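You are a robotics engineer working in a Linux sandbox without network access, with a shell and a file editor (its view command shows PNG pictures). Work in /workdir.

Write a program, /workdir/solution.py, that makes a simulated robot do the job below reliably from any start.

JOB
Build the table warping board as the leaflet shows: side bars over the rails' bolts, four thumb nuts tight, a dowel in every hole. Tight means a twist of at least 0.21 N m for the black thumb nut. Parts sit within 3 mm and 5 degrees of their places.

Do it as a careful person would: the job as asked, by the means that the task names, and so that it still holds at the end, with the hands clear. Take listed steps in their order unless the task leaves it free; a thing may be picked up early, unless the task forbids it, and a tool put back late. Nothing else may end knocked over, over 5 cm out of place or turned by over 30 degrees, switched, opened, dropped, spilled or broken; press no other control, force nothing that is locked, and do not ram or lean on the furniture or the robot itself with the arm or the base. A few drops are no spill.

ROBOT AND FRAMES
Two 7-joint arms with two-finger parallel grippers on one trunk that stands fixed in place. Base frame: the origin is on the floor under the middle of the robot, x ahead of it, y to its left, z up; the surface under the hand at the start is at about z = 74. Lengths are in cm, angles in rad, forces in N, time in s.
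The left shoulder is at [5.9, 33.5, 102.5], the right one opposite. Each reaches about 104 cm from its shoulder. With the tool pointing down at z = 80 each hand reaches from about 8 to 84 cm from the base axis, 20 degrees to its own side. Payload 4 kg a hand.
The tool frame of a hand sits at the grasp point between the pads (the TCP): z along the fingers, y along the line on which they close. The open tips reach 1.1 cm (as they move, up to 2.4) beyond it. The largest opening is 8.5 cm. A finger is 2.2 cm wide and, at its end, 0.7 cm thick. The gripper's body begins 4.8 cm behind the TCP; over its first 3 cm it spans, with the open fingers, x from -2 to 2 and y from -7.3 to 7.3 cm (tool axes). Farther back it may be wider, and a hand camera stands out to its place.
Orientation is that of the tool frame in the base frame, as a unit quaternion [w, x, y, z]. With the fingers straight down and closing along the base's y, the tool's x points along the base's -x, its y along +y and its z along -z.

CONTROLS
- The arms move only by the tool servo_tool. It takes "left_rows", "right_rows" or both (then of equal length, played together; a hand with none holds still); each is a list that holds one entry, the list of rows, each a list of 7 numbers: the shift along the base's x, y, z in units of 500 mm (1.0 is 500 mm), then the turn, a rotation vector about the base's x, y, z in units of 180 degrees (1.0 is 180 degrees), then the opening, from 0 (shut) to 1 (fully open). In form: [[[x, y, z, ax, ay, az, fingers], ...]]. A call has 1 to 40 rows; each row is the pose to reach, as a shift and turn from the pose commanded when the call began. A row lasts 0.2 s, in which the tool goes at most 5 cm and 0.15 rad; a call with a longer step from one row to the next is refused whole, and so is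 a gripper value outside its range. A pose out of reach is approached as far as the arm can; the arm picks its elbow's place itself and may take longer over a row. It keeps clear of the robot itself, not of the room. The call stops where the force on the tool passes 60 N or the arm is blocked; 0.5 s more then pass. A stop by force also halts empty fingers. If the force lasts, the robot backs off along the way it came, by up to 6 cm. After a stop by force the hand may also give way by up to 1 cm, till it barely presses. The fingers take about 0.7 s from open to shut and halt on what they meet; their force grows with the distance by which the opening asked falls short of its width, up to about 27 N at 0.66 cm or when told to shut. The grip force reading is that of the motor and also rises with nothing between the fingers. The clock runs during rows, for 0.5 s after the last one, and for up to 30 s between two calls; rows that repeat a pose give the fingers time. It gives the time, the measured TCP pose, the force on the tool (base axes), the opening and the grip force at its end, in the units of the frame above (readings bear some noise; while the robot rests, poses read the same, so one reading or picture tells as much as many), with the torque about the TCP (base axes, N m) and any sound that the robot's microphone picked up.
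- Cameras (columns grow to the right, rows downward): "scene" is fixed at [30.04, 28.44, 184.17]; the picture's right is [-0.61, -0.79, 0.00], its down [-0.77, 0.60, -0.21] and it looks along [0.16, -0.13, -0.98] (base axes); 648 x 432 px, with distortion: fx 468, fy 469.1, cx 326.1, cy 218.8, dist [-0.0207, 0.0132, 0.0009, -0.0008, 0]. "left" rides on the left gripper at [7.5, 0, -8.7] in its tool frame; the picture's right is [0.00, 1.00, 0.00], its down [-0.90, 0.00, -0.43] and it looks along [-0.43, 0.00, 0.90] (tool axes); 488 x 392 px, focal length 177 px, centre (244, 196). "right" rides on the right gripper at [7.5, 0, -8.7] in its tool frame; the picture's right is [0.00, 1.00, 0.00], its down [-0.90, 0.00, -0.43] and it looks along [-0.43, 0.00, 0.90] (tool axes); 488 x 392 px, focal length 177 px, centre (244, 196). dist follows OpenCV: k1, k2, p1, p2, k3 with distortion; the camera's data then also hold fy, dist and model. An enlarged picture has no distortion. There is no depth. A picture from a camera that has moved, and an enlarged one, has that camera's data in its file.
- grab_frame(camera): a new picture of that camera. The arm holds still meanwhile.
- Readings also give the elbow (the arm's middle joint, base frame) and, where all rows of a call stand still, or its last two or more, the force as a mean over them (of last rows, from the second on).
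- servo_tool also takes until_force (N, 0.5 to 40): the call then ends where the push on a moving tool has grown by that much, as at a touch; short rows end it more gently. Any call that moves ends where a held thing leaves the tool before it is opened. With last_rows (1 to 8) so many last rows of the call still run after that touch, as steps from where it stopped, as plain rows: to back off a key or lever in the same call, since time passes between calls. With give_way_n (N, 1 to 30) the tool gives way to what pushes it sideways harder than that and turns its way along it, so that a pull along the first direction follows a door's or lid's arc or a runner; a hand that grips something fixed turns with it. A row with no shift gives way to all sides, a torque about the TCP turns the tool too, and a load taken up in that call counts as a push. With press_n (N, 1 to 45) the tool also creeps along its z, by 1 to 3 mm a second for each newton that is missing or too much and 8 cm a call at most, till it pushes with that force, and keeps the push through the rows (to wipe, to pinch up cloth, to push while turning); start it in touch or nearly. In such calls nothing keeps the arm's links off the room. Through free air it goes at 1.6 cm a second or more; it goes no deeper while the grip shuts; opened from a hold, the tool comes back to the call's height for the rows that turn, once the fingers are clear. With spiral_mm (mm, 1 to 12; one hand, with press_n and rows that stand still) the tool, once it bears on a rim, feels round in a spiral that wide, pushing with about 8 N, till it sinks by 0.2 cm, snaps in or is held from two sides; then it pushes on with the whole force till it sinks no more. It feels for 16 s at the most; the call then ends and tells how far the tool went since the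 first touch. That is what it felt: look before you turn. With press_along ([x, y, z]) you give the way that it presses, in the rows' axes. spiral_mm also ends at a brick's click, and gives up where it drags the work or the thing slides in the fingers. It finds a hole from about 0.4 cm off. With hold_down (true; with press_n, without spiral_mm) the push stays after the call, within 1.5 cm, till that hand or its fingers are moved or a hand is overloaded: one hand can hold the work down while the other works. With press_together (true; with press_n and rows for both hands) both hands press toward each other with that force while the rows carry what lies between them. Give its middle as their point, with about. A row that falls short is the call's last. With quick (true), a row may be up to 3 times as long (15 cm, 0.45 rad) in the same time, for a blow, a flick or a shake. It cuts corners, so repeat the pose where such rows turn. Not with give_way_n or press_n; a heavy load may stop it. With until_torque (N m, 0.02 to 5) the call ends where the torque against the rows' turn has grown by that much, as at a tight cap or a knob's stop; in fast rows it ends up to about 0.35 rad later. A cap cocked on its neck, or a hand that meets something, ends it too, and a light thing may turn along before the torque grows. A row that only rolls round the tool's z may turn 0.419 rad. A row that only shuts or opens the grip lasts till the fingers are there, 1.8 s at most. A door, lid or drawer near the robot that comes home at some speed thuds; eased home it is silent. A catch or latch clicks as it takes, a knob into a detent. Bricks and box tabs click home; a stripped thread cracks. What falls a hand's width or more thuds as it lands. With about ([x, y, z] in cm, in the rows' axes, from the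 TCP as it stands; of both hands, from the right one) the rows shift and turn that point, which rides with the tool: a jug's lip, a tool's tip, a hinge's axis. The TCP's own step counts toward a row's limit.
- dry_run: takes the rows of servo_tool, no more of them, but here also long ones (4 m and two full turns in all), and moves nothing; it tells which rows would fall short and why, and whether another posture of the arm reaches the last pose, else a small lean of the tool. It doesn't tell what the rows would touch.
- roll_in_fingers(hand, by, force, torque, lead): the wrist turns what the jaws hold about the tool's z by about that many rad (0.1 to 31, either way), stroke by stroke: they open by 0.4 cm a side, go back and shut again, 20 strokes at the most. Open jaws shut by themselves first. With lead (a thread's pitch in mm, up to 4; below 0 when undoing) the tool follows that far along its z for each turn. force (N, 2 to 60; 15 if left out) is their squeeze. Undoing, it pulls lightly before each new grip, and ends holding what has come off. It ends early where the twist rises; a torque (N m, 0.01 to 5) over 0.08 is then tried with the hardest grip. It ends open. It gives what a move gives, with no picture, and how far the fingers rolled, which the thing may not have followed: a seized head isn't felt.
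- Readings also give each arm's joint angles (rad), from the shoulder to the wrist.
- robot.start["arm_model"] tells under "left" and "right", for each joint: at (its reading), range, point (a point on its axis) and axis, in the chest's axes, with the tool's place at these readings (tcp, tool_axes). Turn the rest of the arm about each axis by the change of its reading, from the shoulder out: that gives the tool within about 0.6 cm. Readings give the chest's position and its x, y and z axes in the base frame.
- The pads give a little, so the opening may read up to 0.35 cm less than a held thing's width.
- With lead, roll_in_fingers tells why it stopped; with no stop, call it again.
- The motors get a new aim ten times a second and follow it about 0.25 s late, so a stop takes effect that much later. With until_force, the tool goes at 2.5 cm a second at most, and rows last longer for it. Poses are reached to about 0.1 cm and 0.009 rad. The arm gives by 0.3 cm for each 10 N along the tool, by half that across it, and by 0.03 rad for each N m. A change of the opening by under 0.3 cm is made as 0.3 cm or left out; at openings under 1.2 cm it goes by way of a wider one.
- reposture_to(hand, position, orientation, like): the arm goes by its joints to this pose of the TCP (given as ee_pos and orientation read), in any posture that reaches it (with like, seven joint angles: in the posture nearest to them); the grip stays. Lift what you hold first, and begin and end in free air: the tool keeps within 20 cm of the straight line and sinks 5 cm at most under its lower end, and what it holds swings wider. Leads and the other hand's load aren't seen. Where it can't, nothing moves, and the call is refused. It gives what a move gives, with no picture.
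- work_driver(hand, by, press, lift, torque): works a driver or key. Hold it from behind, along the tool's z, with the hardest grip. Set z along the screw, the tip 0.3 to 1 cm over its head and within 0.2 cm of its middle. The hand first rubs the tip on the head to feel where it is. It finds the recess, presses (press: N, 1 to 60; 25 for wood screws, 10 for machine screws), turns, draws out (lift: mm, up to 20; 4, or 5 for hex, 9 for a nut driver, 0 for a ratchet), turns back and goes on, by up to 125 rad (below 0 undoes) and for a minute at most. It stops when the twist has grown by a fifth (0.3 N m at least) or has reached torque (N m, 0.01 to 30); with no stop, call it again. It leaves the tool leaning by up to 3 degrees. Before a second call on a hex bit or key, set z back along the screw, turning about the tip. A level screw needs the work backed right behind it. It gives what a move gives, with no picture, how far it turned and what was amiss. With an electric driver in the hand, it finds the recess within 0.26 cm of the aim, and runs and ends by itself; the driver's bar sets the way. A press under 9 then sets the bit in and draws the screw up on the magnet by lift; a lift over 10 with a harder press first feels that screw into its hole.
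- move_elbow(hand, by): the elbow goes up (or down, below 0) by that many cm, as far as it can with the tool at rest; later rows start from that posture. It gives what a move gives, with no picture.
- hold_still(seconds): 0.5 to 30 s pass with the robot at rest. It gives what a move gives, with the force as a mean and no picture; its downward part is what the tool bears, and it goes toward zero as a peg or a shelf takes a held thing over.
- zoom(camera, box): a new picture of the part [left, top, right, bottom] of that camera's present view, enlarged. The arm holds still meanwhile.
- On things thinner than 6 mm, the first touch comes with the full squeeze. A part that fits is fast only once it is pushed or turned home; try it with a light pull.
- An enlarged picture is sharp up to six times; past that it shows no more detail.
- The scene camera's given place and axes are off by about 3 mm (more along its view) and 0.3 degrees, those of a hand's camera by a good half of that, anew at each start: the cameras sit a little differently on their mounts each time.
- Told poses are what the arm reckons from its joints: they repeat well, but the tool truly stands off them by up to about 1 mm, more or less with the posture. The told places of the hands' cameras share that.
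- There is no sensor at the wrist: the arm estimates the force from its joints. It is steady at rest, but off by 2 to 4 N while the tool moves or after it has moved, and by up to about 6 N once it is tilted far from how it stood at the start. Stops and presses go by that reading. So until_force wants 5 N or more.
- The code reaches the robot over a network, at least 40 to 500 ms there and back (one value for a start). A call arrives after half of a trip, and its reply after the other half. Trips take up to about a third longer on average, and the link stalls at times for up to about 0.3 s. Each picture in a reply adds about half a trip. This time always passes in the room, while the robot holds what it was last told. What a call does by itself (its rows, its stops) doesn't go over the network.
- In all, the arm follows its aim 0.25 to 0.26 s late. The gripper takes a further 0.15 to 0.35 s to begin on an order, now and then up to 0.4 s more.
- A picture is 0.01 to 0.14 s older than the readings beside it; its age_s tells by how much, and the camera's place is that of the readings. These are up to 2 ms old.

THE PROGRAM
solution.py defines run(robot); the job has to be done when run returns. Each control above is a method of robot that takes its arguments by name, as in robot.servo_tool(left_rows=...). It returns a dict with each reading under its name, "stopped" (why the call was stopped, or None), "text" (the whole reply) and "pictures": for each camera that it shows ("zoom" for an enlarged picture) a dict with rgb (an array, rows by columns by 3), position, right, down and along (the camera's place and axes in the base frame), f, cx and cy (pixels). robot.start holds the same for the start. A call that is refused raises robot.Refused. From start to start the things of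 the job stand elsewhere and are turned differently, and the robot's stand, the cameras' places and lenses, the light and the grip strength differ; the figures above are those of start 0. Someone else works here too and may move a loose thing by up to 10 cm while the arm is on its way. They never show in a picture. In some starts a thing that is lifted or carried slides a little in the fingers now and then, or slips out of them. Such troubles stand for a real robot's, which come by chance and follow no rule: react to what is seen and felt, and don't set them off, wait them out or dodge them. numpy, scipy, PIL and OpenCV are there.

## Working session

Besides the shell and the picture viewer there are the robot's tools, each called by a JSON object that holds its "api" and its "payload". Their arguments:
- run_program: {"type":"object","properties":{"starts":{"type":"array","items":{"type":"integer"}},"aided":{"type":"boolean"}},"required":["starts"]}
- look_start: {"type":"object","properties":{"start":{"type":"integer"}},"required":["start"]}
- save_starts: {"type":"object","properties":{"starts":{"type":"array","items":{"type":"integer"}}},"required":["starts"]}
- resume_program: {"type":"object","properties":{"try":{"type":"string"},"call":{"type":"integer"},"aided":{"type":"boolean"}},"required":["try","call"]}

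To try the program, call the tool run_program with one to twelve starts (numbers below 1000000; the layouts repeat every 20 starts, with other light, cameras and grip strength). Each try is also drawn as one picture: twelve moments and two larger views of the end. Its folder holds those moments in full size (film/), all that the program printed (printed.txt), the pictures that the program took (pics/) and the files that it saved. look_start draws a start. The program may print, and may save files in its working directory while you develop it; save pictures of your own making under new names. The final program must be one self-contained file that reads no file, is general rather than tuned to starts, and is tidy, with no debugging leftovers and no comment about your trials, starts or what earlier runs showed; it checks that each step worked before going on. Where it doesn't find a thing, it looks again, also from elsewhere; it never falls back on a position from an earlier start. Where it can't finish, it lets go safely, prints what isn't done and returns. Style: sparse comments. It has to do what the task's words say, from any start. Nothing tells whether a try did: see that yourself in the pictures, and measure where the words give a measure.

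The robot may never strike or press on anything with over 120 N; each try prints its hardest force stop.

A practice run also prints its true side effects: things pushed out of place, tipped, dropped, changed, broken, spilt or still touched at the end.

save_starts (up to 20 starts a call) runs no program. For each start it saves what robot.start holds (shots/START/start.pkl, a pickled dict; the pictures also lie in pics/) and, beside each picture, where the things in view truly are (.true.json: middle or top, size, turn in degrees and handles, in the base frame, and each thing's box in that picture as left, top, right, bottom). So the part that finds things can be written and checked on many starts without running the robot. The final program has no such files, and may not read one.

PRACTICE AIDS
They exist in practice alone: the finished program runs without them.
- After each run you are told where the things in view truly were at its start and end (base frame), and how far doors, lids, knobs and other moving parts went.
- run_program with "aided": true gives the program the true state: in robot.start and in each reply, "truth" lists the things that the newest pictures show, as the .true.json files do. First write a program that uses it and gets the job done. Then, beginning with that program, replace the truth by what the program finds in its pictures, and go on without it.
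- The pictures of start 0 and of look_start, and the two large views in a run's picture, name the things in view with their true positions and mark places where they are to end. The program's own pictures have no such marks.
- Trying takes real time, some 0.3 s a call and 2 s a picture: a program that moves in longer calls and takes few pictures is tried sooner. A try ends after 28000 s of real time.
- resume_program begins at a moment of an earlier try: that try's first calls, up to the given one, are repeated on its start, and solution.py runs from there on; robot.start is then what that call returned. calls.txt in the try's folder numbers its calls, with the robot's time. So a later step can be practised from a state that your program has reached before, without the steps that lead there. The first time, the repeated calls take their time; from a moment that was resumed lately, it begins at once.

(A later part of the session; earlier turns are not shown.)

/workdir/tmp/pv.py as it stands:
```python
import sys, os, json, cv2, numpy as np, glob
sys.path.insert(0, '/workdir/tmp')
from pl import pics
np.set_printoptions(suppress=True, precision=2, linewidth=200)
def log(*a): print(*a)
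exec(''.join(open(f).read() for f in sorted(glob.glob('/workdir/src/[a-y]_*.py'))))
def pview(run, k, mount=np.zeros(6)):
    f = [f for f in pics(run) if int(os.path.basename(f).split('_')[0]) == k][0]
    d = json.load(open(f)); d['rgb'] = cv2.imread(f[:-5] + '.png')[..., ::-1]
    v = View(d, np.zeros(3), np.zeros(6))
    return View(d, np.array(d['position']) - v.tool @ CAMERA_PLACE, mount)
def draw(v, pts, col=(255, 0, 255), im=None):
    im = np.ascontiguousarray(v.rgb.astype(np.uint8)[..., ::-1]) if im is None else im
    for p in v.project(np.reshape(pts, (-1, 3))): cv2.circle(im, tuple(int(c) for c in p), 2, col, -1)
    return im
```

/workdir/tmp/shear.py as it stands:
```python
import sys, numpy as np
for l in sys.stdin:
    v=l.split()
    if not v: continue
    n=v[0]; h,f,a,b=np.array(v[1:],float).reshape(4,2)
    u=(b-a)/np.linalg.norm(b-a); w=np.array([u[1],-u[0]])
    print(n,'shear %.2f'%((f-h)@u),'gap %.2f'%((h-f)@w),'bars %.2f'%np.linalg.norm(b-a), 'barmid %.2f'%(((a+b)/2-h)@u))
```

{"api": "run_program", "payload": {"starts": [1020,1021,1022,1023,1024,1025,1026,1027,1028,1029]}}

```text
start 1020: the program ran to its end; ended at 1755 s after 712 calls; force stops 0; side effects: none; picture: runs/062_start1020/film.png
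truly, at the start (base frame, cm): head rail middle [59.4, 15.5, 75.7], turned -90.0 degrees; foot rail middle [48.0, 40.4, 76.3], turned -3.0 degrees; side bar middle [48.4, 47.4, 75.8], turned -93.0 degrees; side bar middle [48.7, 54.4, 75.8], turned -93.0 degrees; birch dowel middle [49.5, -10.8, 80.3], turned -90.0 degrees; birch dowel middle [49.5, -15.3, 80.3], turned -90.0 degrees; birch dowel middle [49.5, -19.8, 80.3], turned -90.0 degrees; birch dowel middle [49.5, -24.3, 80.3], turned -90.0 degrees; birch dowel middle [54.0, -10.8, 80.3], turned -90.0 degrees; birch dowel middle [54.0, -15.3, 80.3], turned -90.0 degrees; birch dowel middle [54.0, -19.8, 80.3], turned -90.0 degrees; birch dowel middle [54.0, -24.3, 80.3], turned -90.0 degrees; birch dowel middle [58.5, -10.8, 80.3], turned -90.0 degrees; birch dowel middle [58.5, -15.3, 80.3], turned -90.0 degrees; birch dowel middle [58.5, -19.8, 80.3], turned -90.0 degrees; birch dowel middle [58.5, -24.3, 80.3], turned -90.0 degrees
truly, at the end (base frame, cm): head rail middle [59.3, 15.6, 75.7], turned -92.0 degrees; foot rail middle [35.4, 16.4, 75.7], turned -92.0 degrees; side bar middle [46.8, 0.0, 75.2], turned -92.0 degrees; side bar middle [48.0, 32.0, 75.2], turned -92.0 degrees; birch dowel middle [59.3, 15.6, 80.1], turned -63.0 degrees; birch dowel middle [35.1, 8.4, 80.1], turned -58.0 degrees; birch dowel middle [50.1, 32.0, 80.1], turned -40.0 degrees; birch dowel middle [40.1, 0.2, 80.1], turned -57.0 degrees; birch dowel middle [59.5, 20.6, 80.1], turned -61.0 degrees; birch dowel middle [41.3, 32.2, 80.1], turned -47.0 degrees; birch dowel middle [54.5, 31.8, 80.1], turned -43.0 degrees; birch dowel middle [48.9, -0.1, 80.1], turned -63.0 degrees; birch dowel middle [59.6, 25.6,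 80.1], turned -59.0 degrees; birch dowel middle [45.7, 32.1, 80.1], turned -50.0 degrees; birch dowel middle [44.5, 0.1, 80.1], turned -63.0 degrees; birch dowel middle [53.3, -0.2, 80.1], turned -65.0 degrees
Done: the frame.
Done: the thumb nuts.
Done: the dowels.

start 1021: the program ran to its end; ended at 2250 s after 934 calls; force stops 0; side effects: none; picture: runs/062_start1021/film.png
truly, at the start (base frame, cm): head rail middle [49.5, 9.5, 75.7], turned -102.0 degrees; foot rail middle [40.9, 36.2, 76.3], turned 3.0 degrees; side bar middle [40.6, 43.2, 75.8], turned -87.0 degrees; side bar middle [46.4, 51.6, 75.8], turned 84.0 degrees; birch dowel middle [39.5, -15.7, 80.3], turned -90.0 degrees; birch dowel middle [39.5, -20.2, 80.3], turned -90.0 degrees; birch dowel middle [39.5, -24.7, 80.3], turned -90.0 degrees; birch dowel middle [39.5, -29.2, 80.3], turned -90.0 degrees; birch dowel middle [44.0, -15.7, 80.3], turned -90.0 degrees; birch dowel middle [44.0, -20.2, 80.3], turned -90.0 degrees; birch dowel middle [44.0, -24.7, 80.3], turned -90.0 degrees; birch dowel middle [44.0, -29.2, 80.3], turned -90.0 degrees; birch dowel middle [48.5, -15.7, 80.3], turned -90.0 degrees; birch dowel middle [48.5, -20.2, 80.3], turned -90.0 degrees; birch dowel middle [48.5, -24.7, 80.3], turned -90.0 degrees; birch dowel middle [48.5, -29.2, 80.3], turned -90.0 degrees
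truly, at the end (base frame, cm): head rail middle [49.2, 9.5, 75.7], turned -89.0 degrees; foot rail middle [25.3, 9.2, 75.7], turned -90.0 degrees; side bar middle [37.4, -6.6, 75.2], turned -89.0 degrees; side bar middle [37.1, 25.4, 75.2], turned 91.0 degrees; birch dowel middle [49.2, 9.4, 80.1], turned -75.0 degrees; birch dowel middle [25.3, 1.2, 80.1], turned -50.0 degrees; birch dowel middle [34.9, 25.3, 80.1], turned 105.0 degrees; birch dowel middle [39.5, -6.6, 80.1], turned -59.0 degrees; birch dowel middle [49.1, 14.4, 80.1], turned -67.0 degrees; birch dowel middle [43.7, 25.4, 80.1], turned -47.0 degrees; birch dowel middle [30.5, 25.3, 80.1], turned -168.0 degrees; birch dowel middle [35.1, -6.7, 80.1], turned -55.0 degrees; birch dowel middle [49.1, 19.4, 80.1], turned -61.0 degrees; birch dowel middle [39.3, 25.4, 80.1], turned -46.0 degrees; birch dowel middle [43.9, -6.6, 80.1], turned -66.0 degrees; birch dowel middle [30.7, -6.7, 80.1], turned -51.0 degrees
Done: the frame.
Done: the thumb nuts.
Trying again: the dowel cannot be made out in the fingers.
Trying again: the load is not in the fingers.
Trying again: the dowel does not stand in its hole.
Done: the dowels.

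start 1022: the program ran to its end; ended at 2030 s after 798 calls; force stops 0; side effects: none; picture: runs/062_start1022/film.png
truly, at the start (base frame, cm): head rail middle [49.5, 16.9, 75.7], turned -94.0 degrees; foot rail middle [40.3, 45.5, 76.3], turned 8.0 degrees; side bar middle [39.3, 52.4, 75.8], turned -82.0 degrees; side bar middle [38.4, 59.4, 75.8], turned -82.0 degrees; birch dowel middle [39.5, -5.7, 80.3], turned -90.0 degrees; birch dowel middle [39.5, -10.2, 80.3], turned -90.0 degrees; birch dowel middle [39.5, -14.7, 80.3], turned -90.0 degrees; birch dowel middle [39.5, -19.2, 80.3], turned -90.0 degrees; birch dowel middle [44.0, -5.7, 80.3], turned -90.0 degrees; birch dowel middle [44.0, -10.2, 80.3], turned -90.0 degrees; birch dowel middle [44.0, -14.7, 80.3], turned -90.0 degrees; birch dowel middle [44.0, -19.2, 80.3], turned -90.0 degrees; birch dowel middle [48.5, -5.7, 80.3], turned -90.0 degrees; birch dowel middle [48.5, -10.2, 80.3], turned -90.0 degrees; birch dowel middle [48.5, -14.7, 80.3], turned -90.0 degrees; birch dowel middle [48.5, -19.2, 80.3], turned -90.0 degrees
truly, at the end (base frame, cm): head rail middle [54.4, 19.8, 75.7], turned -91.0 degrees; foot rail middle [30.5, 20.3, 75.7], turned -91.0 degrees; side bar middle [42.1, 4.2, 75.2], turned -91.0 degrees; side bar middle [42.8, 36.1, 75.2], turned -91.0 degrees; birch dowel middle [54.3, 19.8, 80.1], turned -55.0 degrees; birch dowel middle [30.3, 12.3, 80.1], turned -62.0 degrees; birch dowel middle [35.4, 4.3, 80.1], turned -68.0 degrees; birch dowel middle [39.8, 4.2, 80.1], turned -65.0 degrees; birch dowel middle [54.4, 24.8, 80.1], turned -55.0 degrees; birch dowel middle [36.1, 36.3, 80.1], turned -30.0 degrees; birch dowel middle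 [49.3, 36.0, 80.1], turned -158.0 degrees; birch dowel middle [44.2, 4.1, 80.1], turned -65.0 degrees; birch dowel middle [54.6, 29.9, 80.1], turned -57.0 degrees; birch dowel middle [40.5, 36.2, 80.1], turned -40.0 degrees; birch dowel middle [44.9, 36.1, 80.1], turned -26.0 degrees; birch dowel middle [48.6, 4.0, 80.1], turned -61.0 degrees
Trying again: the load is not in the fingers.
Done: the frame.
Done: the thumb nuts.
Trying again: the load is not in the fingers.
Done: the dowels.

start 1023: the program ran to its end; ended at 1843 s after 763 calls; force stops 0; side effects: none; picture: runs/062_start1023/film.png
truly, at the start (base frame, cm): head rail middle [57.4, 15.6, 75.7], turned -108.0 degrees; foot rail middle [46.7, 40.5, 76.3], turned 3.0 degrees; side bar middle [46.3, 47.6, 75.8], turned -87.0 degrees; side bar middle [47.0, 56.8, 75.8], turned -77.0 degrees; birch dowel middle [44.6, -10.0, 80.3], turned -90.0 degrees; birch dowel middle [44.6, -14.5, 80.3], turned -90.0 degrees; birch dowel middle [44.6, -19.0, 80.3], turned -90.0 degrees; birch dowel middle [44.6, -23.5, 80.3], turned -90.0 degrees; birch dowel middle [49.1, -10.0, 80.3], turned -90.0 degrees; birch dowel middle [49.1, -14.5, 80.3], turned -90.0 degrees; birch dowel middle [49.1, -19.0, 80.3], turned -90.0 degrees; birch dowel middle [49.1, -23.5, 80.3], turned -90.0 degrees; birch dowel middle [53.6, -10.0, 80.3], turned -90.0 degrees; birch dowel middle [53.6, -14.5, 80.3], turned -90.0 degrees; birch dowel middle [53.6, -19.0, 80.3], turned -90.0 degrees; birch dowel middle [53.6, -23.5, 80.3], turned -90.0 degrees
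truly, at the end (base frame, cm): head rail middle [57.2, 15.2, 75.7], turned -93.0 degrees; foot rail middle [33.2, 16.2, 75.7], turned -93.0 degrees; side bar middle [44.4, -0.2, 75.2], turned -92.0 degrees; side bar middle [46.0, 31.7, 75.2], turned -92.0 degrees; birch dowel middle [57.2, 15.2, 80.1], turned -60.0 degrees; birch dowel middle [32.8, 8.2, 80.1], turned -59.0 degrees; birch dowel middle [43.8, 31.8, 80.1], turned -39.0 degrees; birch dowel middle [37.8, 0.0, 80.1], turned -58.0 degrees; birch dowel middle [57.4, 20.2, 80.1], turned -59.0 degrees; birch dowel middle [48.2, 31.6, 80.1], turned -44.0 degrees; birch dowel middle [39.4, 32.0, 80.1], turned -41.0 degrees; birch dowel middle [46.6, -0.4, 80.1], turned -64.0 degrees; birch dowel middle [57.7, 25.2, 80.1], turned -57.0 degrees; birch dowel middle [52.6, 31.4, 80.1], turned -47.0 degrees; birch dowel middle [42.2, -0.2, 80.1], turned -63.0 degrees; birch dowel middle [51.0, -0.5, 80.1], turned -65.0 degrees
Done: the frame.
Done: the thumb nuts.
Done: the dowels.

start 1024: the program ran to its end; ended at 1740 s after 676 calls; force stops 0; side effects: none; picture: runs/062_start1024/film.png
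truly, at the start (base frame, cm): head rail middle [57.4, 14.0, 75.7], turned 79.0 degrees; foot rail middle [55.0, 41.3, 76.3], turned -1.0 degrees; side bar middle [55.1, 48.4, 75.8], turned -91.0 degrees; side bar middle [55.2, 55.4, 75.8], turned -91.0 degrees; birch dowel middle [49.5, -10.7, 80.3], turned -90.0 degrees; birch dowel middle [49.5, -15.2, 80.3], turned -90.0 degrees; birch dowel middle [49.5, -19.7, 80.3], turned -90.0 degrees; birch dowel middle [49.5, -24.2, 80.3], turned -90.0 degrees; birch dowel middle [54.0, -10.7, 80.3], turned -90.0 degrees; birch dowel middle [54.0, -15.2, 80.3], turned -90.0 degrees; birch dowel middle [54.0, -19.7, 80.3], turned -90.0 degrees; birch dowel middle [54.0, -24.2, 80.3], turned -90.0 degrees; birch dowel middle [58.5, -10.7, 80.3], turned -90.0 degrees; birch dowel middle [58.5, -15.2, 80.3], turned -90.0 degrees; birch dowel middle [58.5, -19.7, 80.3], turned -90.0 degrees; birch dowel middle [58.5, -24.2, 80.3], turned -90.0 degrees
truly, at the end (base frame, cm): head rail middle [57.6, 14.4, 75.7], turned -91.0 degrees; foot rail middle [33.7, 14.9, 75.7], turned -92.0 degrees; side bar middle [45.3, -1.3, 75.2], turned -91.0 degrees; side bar middle [46.1, 30.7, 75.2], turned -91.0 degrees; birch dowel middle [57.6, 14.5, 80.1], turned -65.0 degrees; birch dowel middle [33.4, 6.9, 80.1], turned -57.0 degrees; birch dowel middle [48.3, 30.7, 80.1], turned -43.0 degrees; birch dowel middle [38.6, -1.2, 80.1], turned -57.0 degrees; birch dowel middle [57.7, 19.4, 80.1], turned -63.0 degrees; birch dowel middle [39.5, 30.8, 80.1], turned -49.0 degrees; birch dowel middle [52.7, 30.6, 80.1], turned -45.0 degrees; birch dowel middle [47.4, -1.4, 80.1], turned -63.0 degrees; birch dowel middle [57.8, 24.5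, 80.1], turned -60.0 degrees; birch dowel middle [43.9, 30.8, 80.1], turned -51.0 degrees; birch dowel middle [43.0, -1.3, 80.1], turned -63.0 degrees; birch dowel middle [51.9, -1.5, 80.1], turned -65.0 degrees
Done: the frame.
Done: the thumb nuts.
Done: the dowels.

start 1025: the program ran to its end; ended at 1850 s after 724 calls; force stops 0; side effects: none; picture: runs/062_start1025/film.png
truly, at the start (base frame, cm): head rail middle [50.3, 19.8, 75.7], turned -83.0 degrees; foot rail middle [42.4, 48.9, 76.3], turned -4.0 degrees; side bar middle [42.9, 55.9, 75.8], turned -94.0 degrees; side bar middle [43.3, 62.9, 75.8], turned -94.0 degrees; birch dowel middle [39.5, -5.7, 80.3], turned -90.0 degrees; birch dowel middle [39.5, -10.2, 80.3], turned -90.0 degrees; birch dowel middle [39.5, -14.7, 80.3], turned -90.0 degrees; birch dowel middle [39.5, -19.2, 80.3], turned -90.0 degrees; birch dowel middle [44.0, -5.7, 80.3], turned -90.0 degrees; birch dowel middle [44.0, -10.2, 80.3], turned -90.0 degrees; birch dowel middle [44.0, -14.7, 80.3], turned -90.0 degrees; birch dowel middle [44.0, -19.2, 80.3], turned -90.0 degrees; birch dowel middle [48.5, -5.7, 80.3], turned -90.0 degrees; birch dowel middle [48.5, -10.2, 80.3], turned -90.0 degrees; birch dowel middle [48.5, -14.7, 80.3], turned -90.0 degrees; birch dowel middle [48.5, -19.2, 80.3], turned -90.0 degrees
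truly, at the end (base frame, cm): head rail middle [53.9, 22.6, 75.7], turned -91.0 degrees; foot rail middle [30.0, 23.1, 75.7], turned -92.0 degrees; side bar middle [41.6, 6.9, 75.2], turned -91.0 degrees; side bar middle [42.4, 38.9, 75.2], turned -91.0 degrees; birch dowel middle [53.9, 22.6, 80.1], turned -53.0 degrees; birch dowel middle [29.8, 15.1, 80.1], turned -61.0 degrees; birch dowel middle [40.1, 38.9, 80.1], turned -26.0 degrees; birch dowel middle [39.4, 6.9, 80.1], turned -63.0 degrees; birch dowel middle [54.0, 27.6, 80.1], turned -51.0 degrees; birch dowel middle [44.5, 38.8, 80.1], turned -33.0 degrees; birch dowel middle [35.7, 38.9, 80.1], turned -27.0 degrees; birch dowel middle [43.7, 6.8, 80.1], turned -63.0 degrees; birch dowel middle [54.1, 32.6, 80.1], turned -49.0 degrees; birch dowel middle [48.9, 38.7, 80.1], turned -37.0 degrees; birch dowel middle [48.2, 6.7, 80.1], turned -70.0 degrees; birch dowel middle [34.9, 7.0, 80.1], turned -53.0 degrees
Done: the frame.
Done: the thumb nuts.
Done: the dowels.

start 1026: the program ran to its end; ended at 1900 s after 750 calls; force stops 0; side effects: none; picture: runs/062_start1026/film.png
truly, at the start (base frame, cm): head rail middle [54.9, 7.1, 75.7], turned -84.0 degrees; foot rail middle [45.8, 36.0, 76.3], turned 2.0 degrees; side bar middle [45.6, 43.0, 75.8], turned -88.0 degrees; side bar middle [45.3, 50.0, 75.8], turned -88.0 degrees; birch dowel middle [44.5, -15.7, 80.3], turned -90.0 degrees; birch dowel middle [44.5, -20.2, 80.3], turned -90.0 degrees; birch dowel middle [44.5, -24.7, 80.3], turned -90.0 degrees; birch dowel middle [44.5, -29.2, 80.3], turned -90.0 degrees; birch dowel middle [49.0, -15.7, 80.3], turned -90.0 degrees; birch dowel middle [49.0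, -20.2, 80.3], turned -90.0 degrees; birch dowel middle [49.0, -24.7, 80.3], turned -90.0 degrees; birch dowel middle [49.0, -29.2, 80.3], turned -90.0 degrees; birch dowel middle [53.5, -15.7, 80.3], turned -90.0 degrees; birch dowel middle [53.5, -20.2, 80.3], turned -90.0 degrees; birch dowel middle [53.5, -24.7, 80.3], turned -90.0 degrees; birch dowel middle [53.5, -29.2, 80.3], turned -90.0 degrees
truly, at the end (base frame, cm): head rail middle [54.9, 9.4, 75.7], turned -89.0 degrees; foot rail middle [30.9, 9.1, 75.7], turned -90.0 degrees; side bar middle [43.0, -6.7, 75.2], turned -89.0 degrees; side bar middle [42.8, 25.3, 75.2], turned -89.0 degrees; birch dowel middle [54.8, 9.4, 80.1], turned -85.0 degrees; birch dowel middle [30.9, 1.1, 80.1], turned -54.0 degrees; birch dowel middle [45.0, 25.3, 80.1], turned -46.0 degrees; birch dowel middle [45.2, -6.7, 80.1], turned -62.0 degrees; birch dowel middle [54.8, 14.4, 80.1], turned -68.0 degrees; birch dowel middle [36.2, 25.2, 80.1], turned -44.0 degrees; birch dowel middle [36.4, -6.8, 80.1], turned -60.0 degrees; birch dowel middle [49.6, -6.7, 80.1], turned -64.0 degrees; birch dowel middle [54.7, 19.4, 80.1], turned -59.0 degrees; birch dowel middle [40.6, 25.2, 80.1], turned -46.0 degrees; birch dowel middle [49.4, 25.3, 80.1], turned -47.0 degrees; birch dowel middle [40.8, -6.8, 80.1], turned -58.0 degrees
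Trying again: the load is not in the fingers.
Done: the frame.
Done: the thumb nuts.
Trying again: a load could not be brought along its way.
Done: the dowels.

start 1027: the program ran to its end; ended at 1898 s after 744 calls; force stops 0; side effects: none; picture: runs/062_start1027/film.png
truly, at the start (base frame, cm): head rail middle [52.0, 11.8, 75.7], turned -121.0 degrees; foot rail middle [45.2, 35.9, 76.3], turned -3.0 degrees; side bar middle [45.5, 42.9, 75.8], turned -93.0 degrees; side bar middle [45.2, 52.8, 75.8], turned 95.0 degrees; birch dowel middle [44.5, -15.7, 80.3], turned -90.0 degrees; birch dowel middle [44.5, -20.2, 80.3], turned -90.0 degrees; birch dowel middle [44.5, -24.7, 80.3], turned -90.0 degrees; birch dowel middle [44.5, -29.2, 80.3], turned -90.0 degrees; birch dowel middle [49.0, -15.7, 80.3], turned -90.0 degrees; birch dowel middle [49.0, -20.2, 80.3], turned -90.0 degrees; birch dowel middle [49.0, -24.7, 80.3], turned -90.0 degrees; birch dowel middle [49.0, -29.2, 80.3], turned -90.0 degrees; birch dowel middle [53.5, -15.7, 80.3], turned -90.0 degrees; birch dowel middle [53.5, -20.2, 80.3], turned -90.0 degrees; birch dowel middle [53.5, -24.7, 80.3], turned -90.0 degrees; birch dowel middle [53.5, -29.2, 80.3], turned -90.0 degrees
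truly, at the end (base frame, cm): head rail middle [51.8, 10.4, 75.7], turned -90.0 degrees; foot rail middle [27.9, 10.4, 75.7], turned -90.0 degrees; side bar middle [39.7, -5.6, 75.2], turned -90.0 degrees; side bar middle [39.9, 26.4, 75.2], turned 90.0 degrees; birch dowel middle [51.8, 10.3, 80.1], turned -71.0 degrees; birch dowel middle [27.8, 2.4, 80.1], turned -49.0 degrees; birch dowel middle [42.1, 26.4, 80.1], turned -43.0 degrees; birch dowel middle [41.8, -5.6, 80.1], turned -59.0 degrees; birch dowel middle [51.8, 15.3, 80.1], turned -65.0 degrees; birch dowel middle [33.3, 26.4, 80.1], turned -41.0 degrees; birch dowel middle [46.5, 26.4, 80.1], turned -46.0 degrees; birch dowel middle [37.4, -5.6, 80.1], turned -55.0 degrees; birch dowel middle [51.8, 20.4, 80.1], turned -59.0 degrees; birch dowel middle [37.7, 26.4, 80.1], turned -43.0 degrees; birch dowel middle [46.2, -5.6, 80.1], turned 172.0 degrees; birch dowel middle [33.0, -5.6, 80.1], turned -50.0 degrees
Trying again: the head rail has moved.
Done: the frame.
Done: the thumb nuts.
Trying again: the load is not in the fingers.
Done: the dowels.

start 1028: the program ran to its end; ended at 1895 s after 705 calls; force stops 0; side effects: none; picture: runs/062_start1028/film.png
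truly, at the start (base frame, cm): head rail middle [49.9, 22.9, 75.7], turned -89.0 degrees; foot rail middle [42.5, 51.0, 76.3], turned 3.0 degrees; side bar middle [42.2, 58.0, 75.8], turned -87.0 degrees; side bar middle [41.9, 65.0, 75.8], turned -87.0 degrees; birch dowel middle [40.7, -0.2, 80.3], turned -92.0 degrees; birch dowel middle [40.5, -4.7, 80.3], turned -92.0 degrees; birch dowel middle [40.3, -9.2, 80.3], turned -92.0 degrees; birch dowel middle [40.1, -13.7, 80.3], turned -92.0 degrees; birch dowel middle [45.1, -0.4, 80.3], turned -92.0 degrees; birch dowel middle [45.0, -4.9, 80.3], turned -92.0 degrees; birch dowel middle [44.8, -9.4, 80.3], turned -92.0 degrees; birch dowel middle [44.6, -13.9, 80.3], turned -92.0 degrees; birch dowel middle [49.6, -0.6, 80.3], turned -92.0 degrees; birch dowel middle [49.5, -5.1, 80.3], turned -92.0 degrees; birch dowel middle [49.3, -9.6, 80.3], turned -92.0 degrees; birch dowel middle [49.1, -14.1, 80.3], turned -92.0 degrees
truly, at the end (base frame, cm): head rail middle [54.0, 25.0, 75.7], turned -91.0 degrees; foot rail middle [30.0, 25.2, 75.7], turned -91.0 degrees; side bar middle [41.7, 9.1, 75.2], turned -91.0 degrees; side bar middle [42.3, 41.1, 75.2], turned -90.0 degrees; birch dowel middle [53.9, 25.0, 80.1], turned -60.0 degrees; birch dowel middle [29.8, 17.2, 80.1], turned -66.0 degrees; birch dowel middle [44.4, 41.1, 80.1], turned -29.0 degrees; birch dowel middle [39.5, 9.1, 80.1], turned -71.0 degrees; birch dowel middle [54.0, 30.0, 80.1], turned -56.0 degrees; birch dowel middle [35.6, 41.2, 80.1], turned -34.0 degrees; birch dowel middle [35.1, 9.2, 80.1], turned -68.0 degrees; birch dowel middle [43.9, 9.1, 80.1], turned -71.0 degrees; birch dowel middle [54.1, 35.0, 80.1], turned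 -53.0 degrees; birch dowel middle [40.0, 41.1, 80.1], turned -39.0 degrees; birch dowel middle [48.8, 41.0, 80.1], turned -38.0 degrees; birch dowel middle [48.3, 9.0, 80.1], turned -72.0 degrees
Trying again: the load is not in the fingers.
Done: the frame.
Done: the thumb nuts.
Done: the dowels.

start 1029: the program ran to its end; ended at 1696 s after 669 calls; force stops 0; side effects: none; picture: runs/062_start1029/film.png
truly, at the start (base frame, cm): head rail middle [59.5, 11.0, 75.7], turned -115.0 degrees; foot rail middle [48.0, 41.3, 76.3], turned -3.0 degrees; side bar middle [48.3, 48.3, 75.8], turned -93.0 degrees; side bar middle [48.7, 55.3, 75.8], turned -93.0 degrees; birch dowel middle [49.5, -10.7, 80.3], turned -90.0 degrees; birch dowel middle [49.5, -15.2, 80.3], turned -90.0 degrees; birch dowel middle [49.5, -19.7, 80.3], turned -90.0 degrees; birch dowel middle [49.5, -24.2, 80.3], turned -90.0 degrees; birch dowel middle [54.0, -10.7, 80.3], turned -90.0 degrees; birch dowel middle [54.0, -15.2, 80.3], turned -90.0 degrees; birch dowel middle [54.0, -19.7, 80.3], turned -90.0 degrees; birch dowel middle [54.0, -24.2, 80.3], turned -90.0 degrees; birch dowel middle [58.5, -10.7, 80.3], turned -90.0 degrees; birch dowel middle [58.5, -15.2, 80.3], turned -90.0 degrees; birch dowel middle [58.5, -19.7, 80.3], turned -90.0 degrees; birch dowel middle [58.5, -24.2, 80.3], turned -90.0 degrees
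truly, at the end (base frame, cm): head rail middle [59.5, 14.5, 75.7], turned -90.0 degrees; foot rail middle [35.5, 14.5, 75.7], turned -90.0 degrees; side bar middle [47.5, -1.5, 75.2], turned -90.0 degrees; side bar middle [47.6, 30.5, 75.2], turned -90.0 degrees; birch dowel middle [59.5, 19.6, 80.1], turned -59.0 degrees; birch dowel middle [59.5, 14.6, 80.1], turned -60.0 degrees; birch dowel middle [49.8, 30.5, 80.1], turned -42.0 degrees; birch dowel middle [40.9, -1.5, 80.1], turned -58.0 degrees; birch dowel middle [59.5, 24.5, 80.1], turned -57.0 degrees; birch dowel middle [35.5, 6.5, 80.1], turned -56.0 degrees; birch dowel middle [54.2, 30.5, 80.1], turned -45.0 degrees; birch dowel middle [49.7, -1.5, 80.1], turned -64.0 degrees; birch dowel middle [41.0, 30.5, 80.1], turned -52.0 degrees; birch dowel middle [45.4, 30.5, 80.1], turned -52.0 degrees; birch dowel middle [45.3, -1.5, 80.1], turned -65.0 degrees; birch dowel middle [54.1, -1.5, 80.1], turned -66.0 degrees
Done: the frame.
Done: the thumb nuts.
Done: the dowels.
```

```bash
cd /workdir && python3 tmp/ends.py 062 1020 1029 tmp/e62.png; cat tmp/ends.py; python3 tmp/shear.py <<E
1020 59.3 15.6 35.4 16.4 46.8 0.0 48.0 32.0
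1021 49.2 9.5 25.3 9.2 37.4 -6.6 37.1 25.4
1022 54.4 19.8 30.5 20.3 42.1 4.2 42.8 36.1
1023 57.2 15.2 33.2 16.2 44.4 -0.2 46.0 31.7
1024 57.6 14.4 33.7 14.9 45.3 -1.3 46.1 30.7
1025 53.9 22.6 30.0 23.1 41.6 6.9 42.4 38.9
1026 54.9 9.4 30.9 9.1 43.0 -6.7 42.8 25.3
1027 51.8 10.4 27.9 10.4 39.7 -5.6 39.9 26.4
1028 54.0 25.0 30.0 25.2 41.7 9.1 42.3 41.1
1029 59.5 14.5 35.5 14.5 47.5 -1.5 47.6 30.5
E
for s in 1020 1021 1022 1023 1024 1025 1026 1027 1028 1029; do echo $s $(grep -c "twist at the wrist" runs/062_start$s/calls.txt); done
```

```text
import sys, glob, cv2, numpy as np, os
rows=[]
ds=sorted(glob.glob(f'/workdir/runs/{int(sys.argv[1]):03d}_start*'))
lo,hi=int(sys.argv[2]),int(sys.argv[3])
for d in ds[lo:hi]:
    fs=sorted(glob.glob(d+'/pics/*_zoom.png'),key=lambda f:int(os.path.basename(f).split('_')[0]))[-12:]
    ims=[cv2.resize(cv2.imread(f),(366,294),interpolation=cv2.INTER_AREA) for f in fs[1::3]]
    e=cv2.imread(sorted(glob.glob(d+'/film/11_*'))[0]); e=cv2.resize(e,(441,294),interpolation=cv2.INTER_AREA)
    im=np.hstack(ims+[e]); cv2.putText(im,d.split('start')[1],(4,18),0,0.7,(0,255,255),2); rows.append(im)
cv2.imwrite('/workdir/tmp/m.png' if len(sys.argv)<5 else sys.argv[4],np.vstack(rows))
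1020 shear -0.10 gap 23.91 bars 32.02 barmid -0.05
1021 shear -0.08 gap 23.90 bars 32.00 barmid 0.01
1022 shear -0.02 gap 23.91 bars 31.91 barmid 0.09
1023 shear -0.20 gap 24.02 bars 31.94 barmid -0.05
1024 shear -0.10 gap 23.91 bars 32.01 barmid 0.00
1025 shear -0.10 gap 23.91 bars 32.01 barmid 0.00
1026 shear -0.15 gap 24.00 bars 32.00 barmid -0.02
1027 shear -0.15 gap 23.90 bars 32.00 barmid -0.07
1028 shear -0.25 gap 24.00 bars 32.01 barmid -0.12
1029 shear -0.07 gap 24.00 bars 32.00 barmid -0.04
1020 0
1021 0
1022 0
1023 0
1024 0
1025 0
1026 0
1027 0
1028 0
1029 0Traceback (most recent call last):
  File "/workdir/tmp/ends.py", line 10, in <module>
    cv2.imwrite('/workdir/tmp/m.png' if len(sys.argv)<5 else sys.argv[4],np.vstack(rows))
                                                                         ~~~~~~~~~^^^^^^
    return _nx.concatenate(arrs, 0, dtype=dtype, casting=casting)
           ~~~~~~~~~~~~~~~^^^^^^^^^^^^^^^^^^^^^^^^^^^^^^^^^^^^^^^
ValueError: need at least one array to concatenate
```

View /workdir/tmp/e62.png

```text
The path /workdir/tmp/e62.png does not exist. Please provide a valid path.
```

```bash
cd /workdir && python3 tmp/ends.py 062 0 5 tmp/e62a.png; python3 tmp/ends.py 062 5 10 tmp/e62b.png; cat tmp/shear.py; cat tmp/fm.py; cat tmp/e59.txt | python3 tmp/shear.py; cat tmp/sh.py; python3 tmp/sh.py 061; ls runs/062_start1028; head -5 runs/062_start1028/calls.txt
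```

```text
import sys, numpy as np
for l in sys.stdin:
    v=l.split()
    if not v: continue
    n=v[0]; h,f,a,b=np.array(v[1:],float).reshape(4,2)
    u=(b-a)/np.linalg.norm(b-a); w=np.array([u[1],-u[0]])
    print(n,'shear %.2f'%((f-h)@u),'gap %.2f'%((h-f)@w),'bars %.2f'%np.linalg.norm(b-a), 'barmid %.2f'%(((a+b)/2-h)@u))
import sys
exec(open('/workdir/tmp/pv.py').read())
def log(*a): pass
def measure(view, mid):
    pose = mid
    for reach, step in ((3.0, 0.3), (0.6, 0.15)): pose = best_near(view, FRAME, pose, reach, step)
    pose, inl = fit_edges(view, FRAME, pose, reaches=(0.3, 0.2))
    if inl[FRAME.groups < 0].mean() < 0.65: return None
    head = pose * MIDDLE.inverse()
    b = Bench.__new__(Bench); b.beams = {'head': head, 'foot': head * FOOT_PLACE, **{k: head * p for k, p in BAR_PLACES.items()}}
    if not b.measure_frame(view, BAR_PLACES): return None
    h = b.beams['head'].inverse()
    f, R, L = (h * b.beams[k] for k in ('foot', 'right', 'left'))
    far = lambda p, x: min(p([[-12,0,0],[12,0,0]]), key=lambda e: e[1])[0] - x
    return '%.2f,%.2f(%.2f,%.2f)' % (f.pos[0], f.pos[1] + 24, far(R, 16), far(L, -16))
def go(arg):
    run, x, y, yaw = arg
    mid = Pose.flat([x, y, TABLE], np.radians(yaw)) * MIDDLE
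    out = []
    for f in pics(run):
        d = json.load(open(f)); k = int(os.path.basename(f).split('_')[0])
        if 'zoom' in f and 108 < d['position'][2] < 114 and 300 < d['f'] < 480 and abs(d['right'][0]) < 0.2 and abs(d['position'][1] - mid.pos[1]) < 2:
            try: r = measure(pview(run, k), mid)
            except Exception as e: r = None
            if r: out.append(f'{k}:{r}')
    return run + ' ' + ' '.join(out)
if __name__ == '__main__':
    from multiprocessing import Pool
    A = [(v[0], *map(float, v[1:])) for v in map(str.split, sys.stdin) if v]
    for l in Pool(4).map(go, A): print(l)
import sys, re, glob, numpy as np
for f in sorted(sum([glob.glob(f'/workdir/runs/{int(a):03d}_start*/log.txt') for a in sys.argv[1:]], [])):
    out = []
    for l in open(f):
        if l.startswith('frame True') and l.count("('") == 3:
            n = [float(x) for x in re.findall(r'-?\d+\.?\d*(?:e-?\d+)?', l)]
            foot, L, R = n[4:7], n[7:10], n[10:13]
            far = lambda b: b[0] - 16 * np.sign(b[0]) + 12 * np.radians(b[2])
            near = lambda b: b[0] - 16 * np.sign(b[0]) - 12 * np.radians(b[2])
            out.append(f'{foot[0]:.2f}({far(L):.2f},{far(R):.2f})')
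        elif l.startswith('rolled') and re.search(r' 2 \d \[', l): out.append('T')
    print(f.split('/')[3], ' '.join(out))
061_start1004 -0.14(-0.07,-0.25) -0.14(-0.07,-0.25) -0.14(-0.06,-0.24) T 0.03(0.11,0.03) T 0.05(-0.03,0.10) 0.06(-0.01,0.08) T 0.02(-0.01,-0.09) T 0.02(-0.02,0.03) T
061_start1009 0.04(0.01,0.01) 0.06(0.03,0.01) T 0.14(0.09,0.17) 0.14(0.09,0.16) T 0.12(0.09,0.12) T 0.13(0.11,0.09) T
061_start1013 0.02(0.04,0.00) 0.04(0.06,0.00) T 0.02(0.10,-0.05) T 0.01(0.09,-0.05) -0.00(0.09,-0.07) T 0.11(0.10,0.01) T 0.11(0.09,0.06) T
061_start1018 -0.09(-0.13,-0.05) -0.08(-0.12,-0.02) -0.09(-0.14,-0.03) T 0.36(0.36,0.28) T 0.05(-0.00,0.10) 0.04(0.00,0.10) T -0.01(0.01,-0.06) T -0.01(0.01,0.04) T
calls.txt
film
film.png
pics
printed.txt
solution.py
1 4.9 s servo_tool
2 6.1 s servo_tool
3 11.0 s servo_tool
4 12.2 s servo_tool
5 12.4 s grab_frameTraceback (most recent call last):
  File "/workdir/tmp/shear.py", line 5, in <module>
    n=v[0]; h,f,a,b=np.array(v[1:],float).reshape(4,2)
                    ~~~~~~~~~~~~~~~~~~~~~~~~~~~~~^^^^^
ValueError: cannot reshape array of size 3 into shape (4,2)
```

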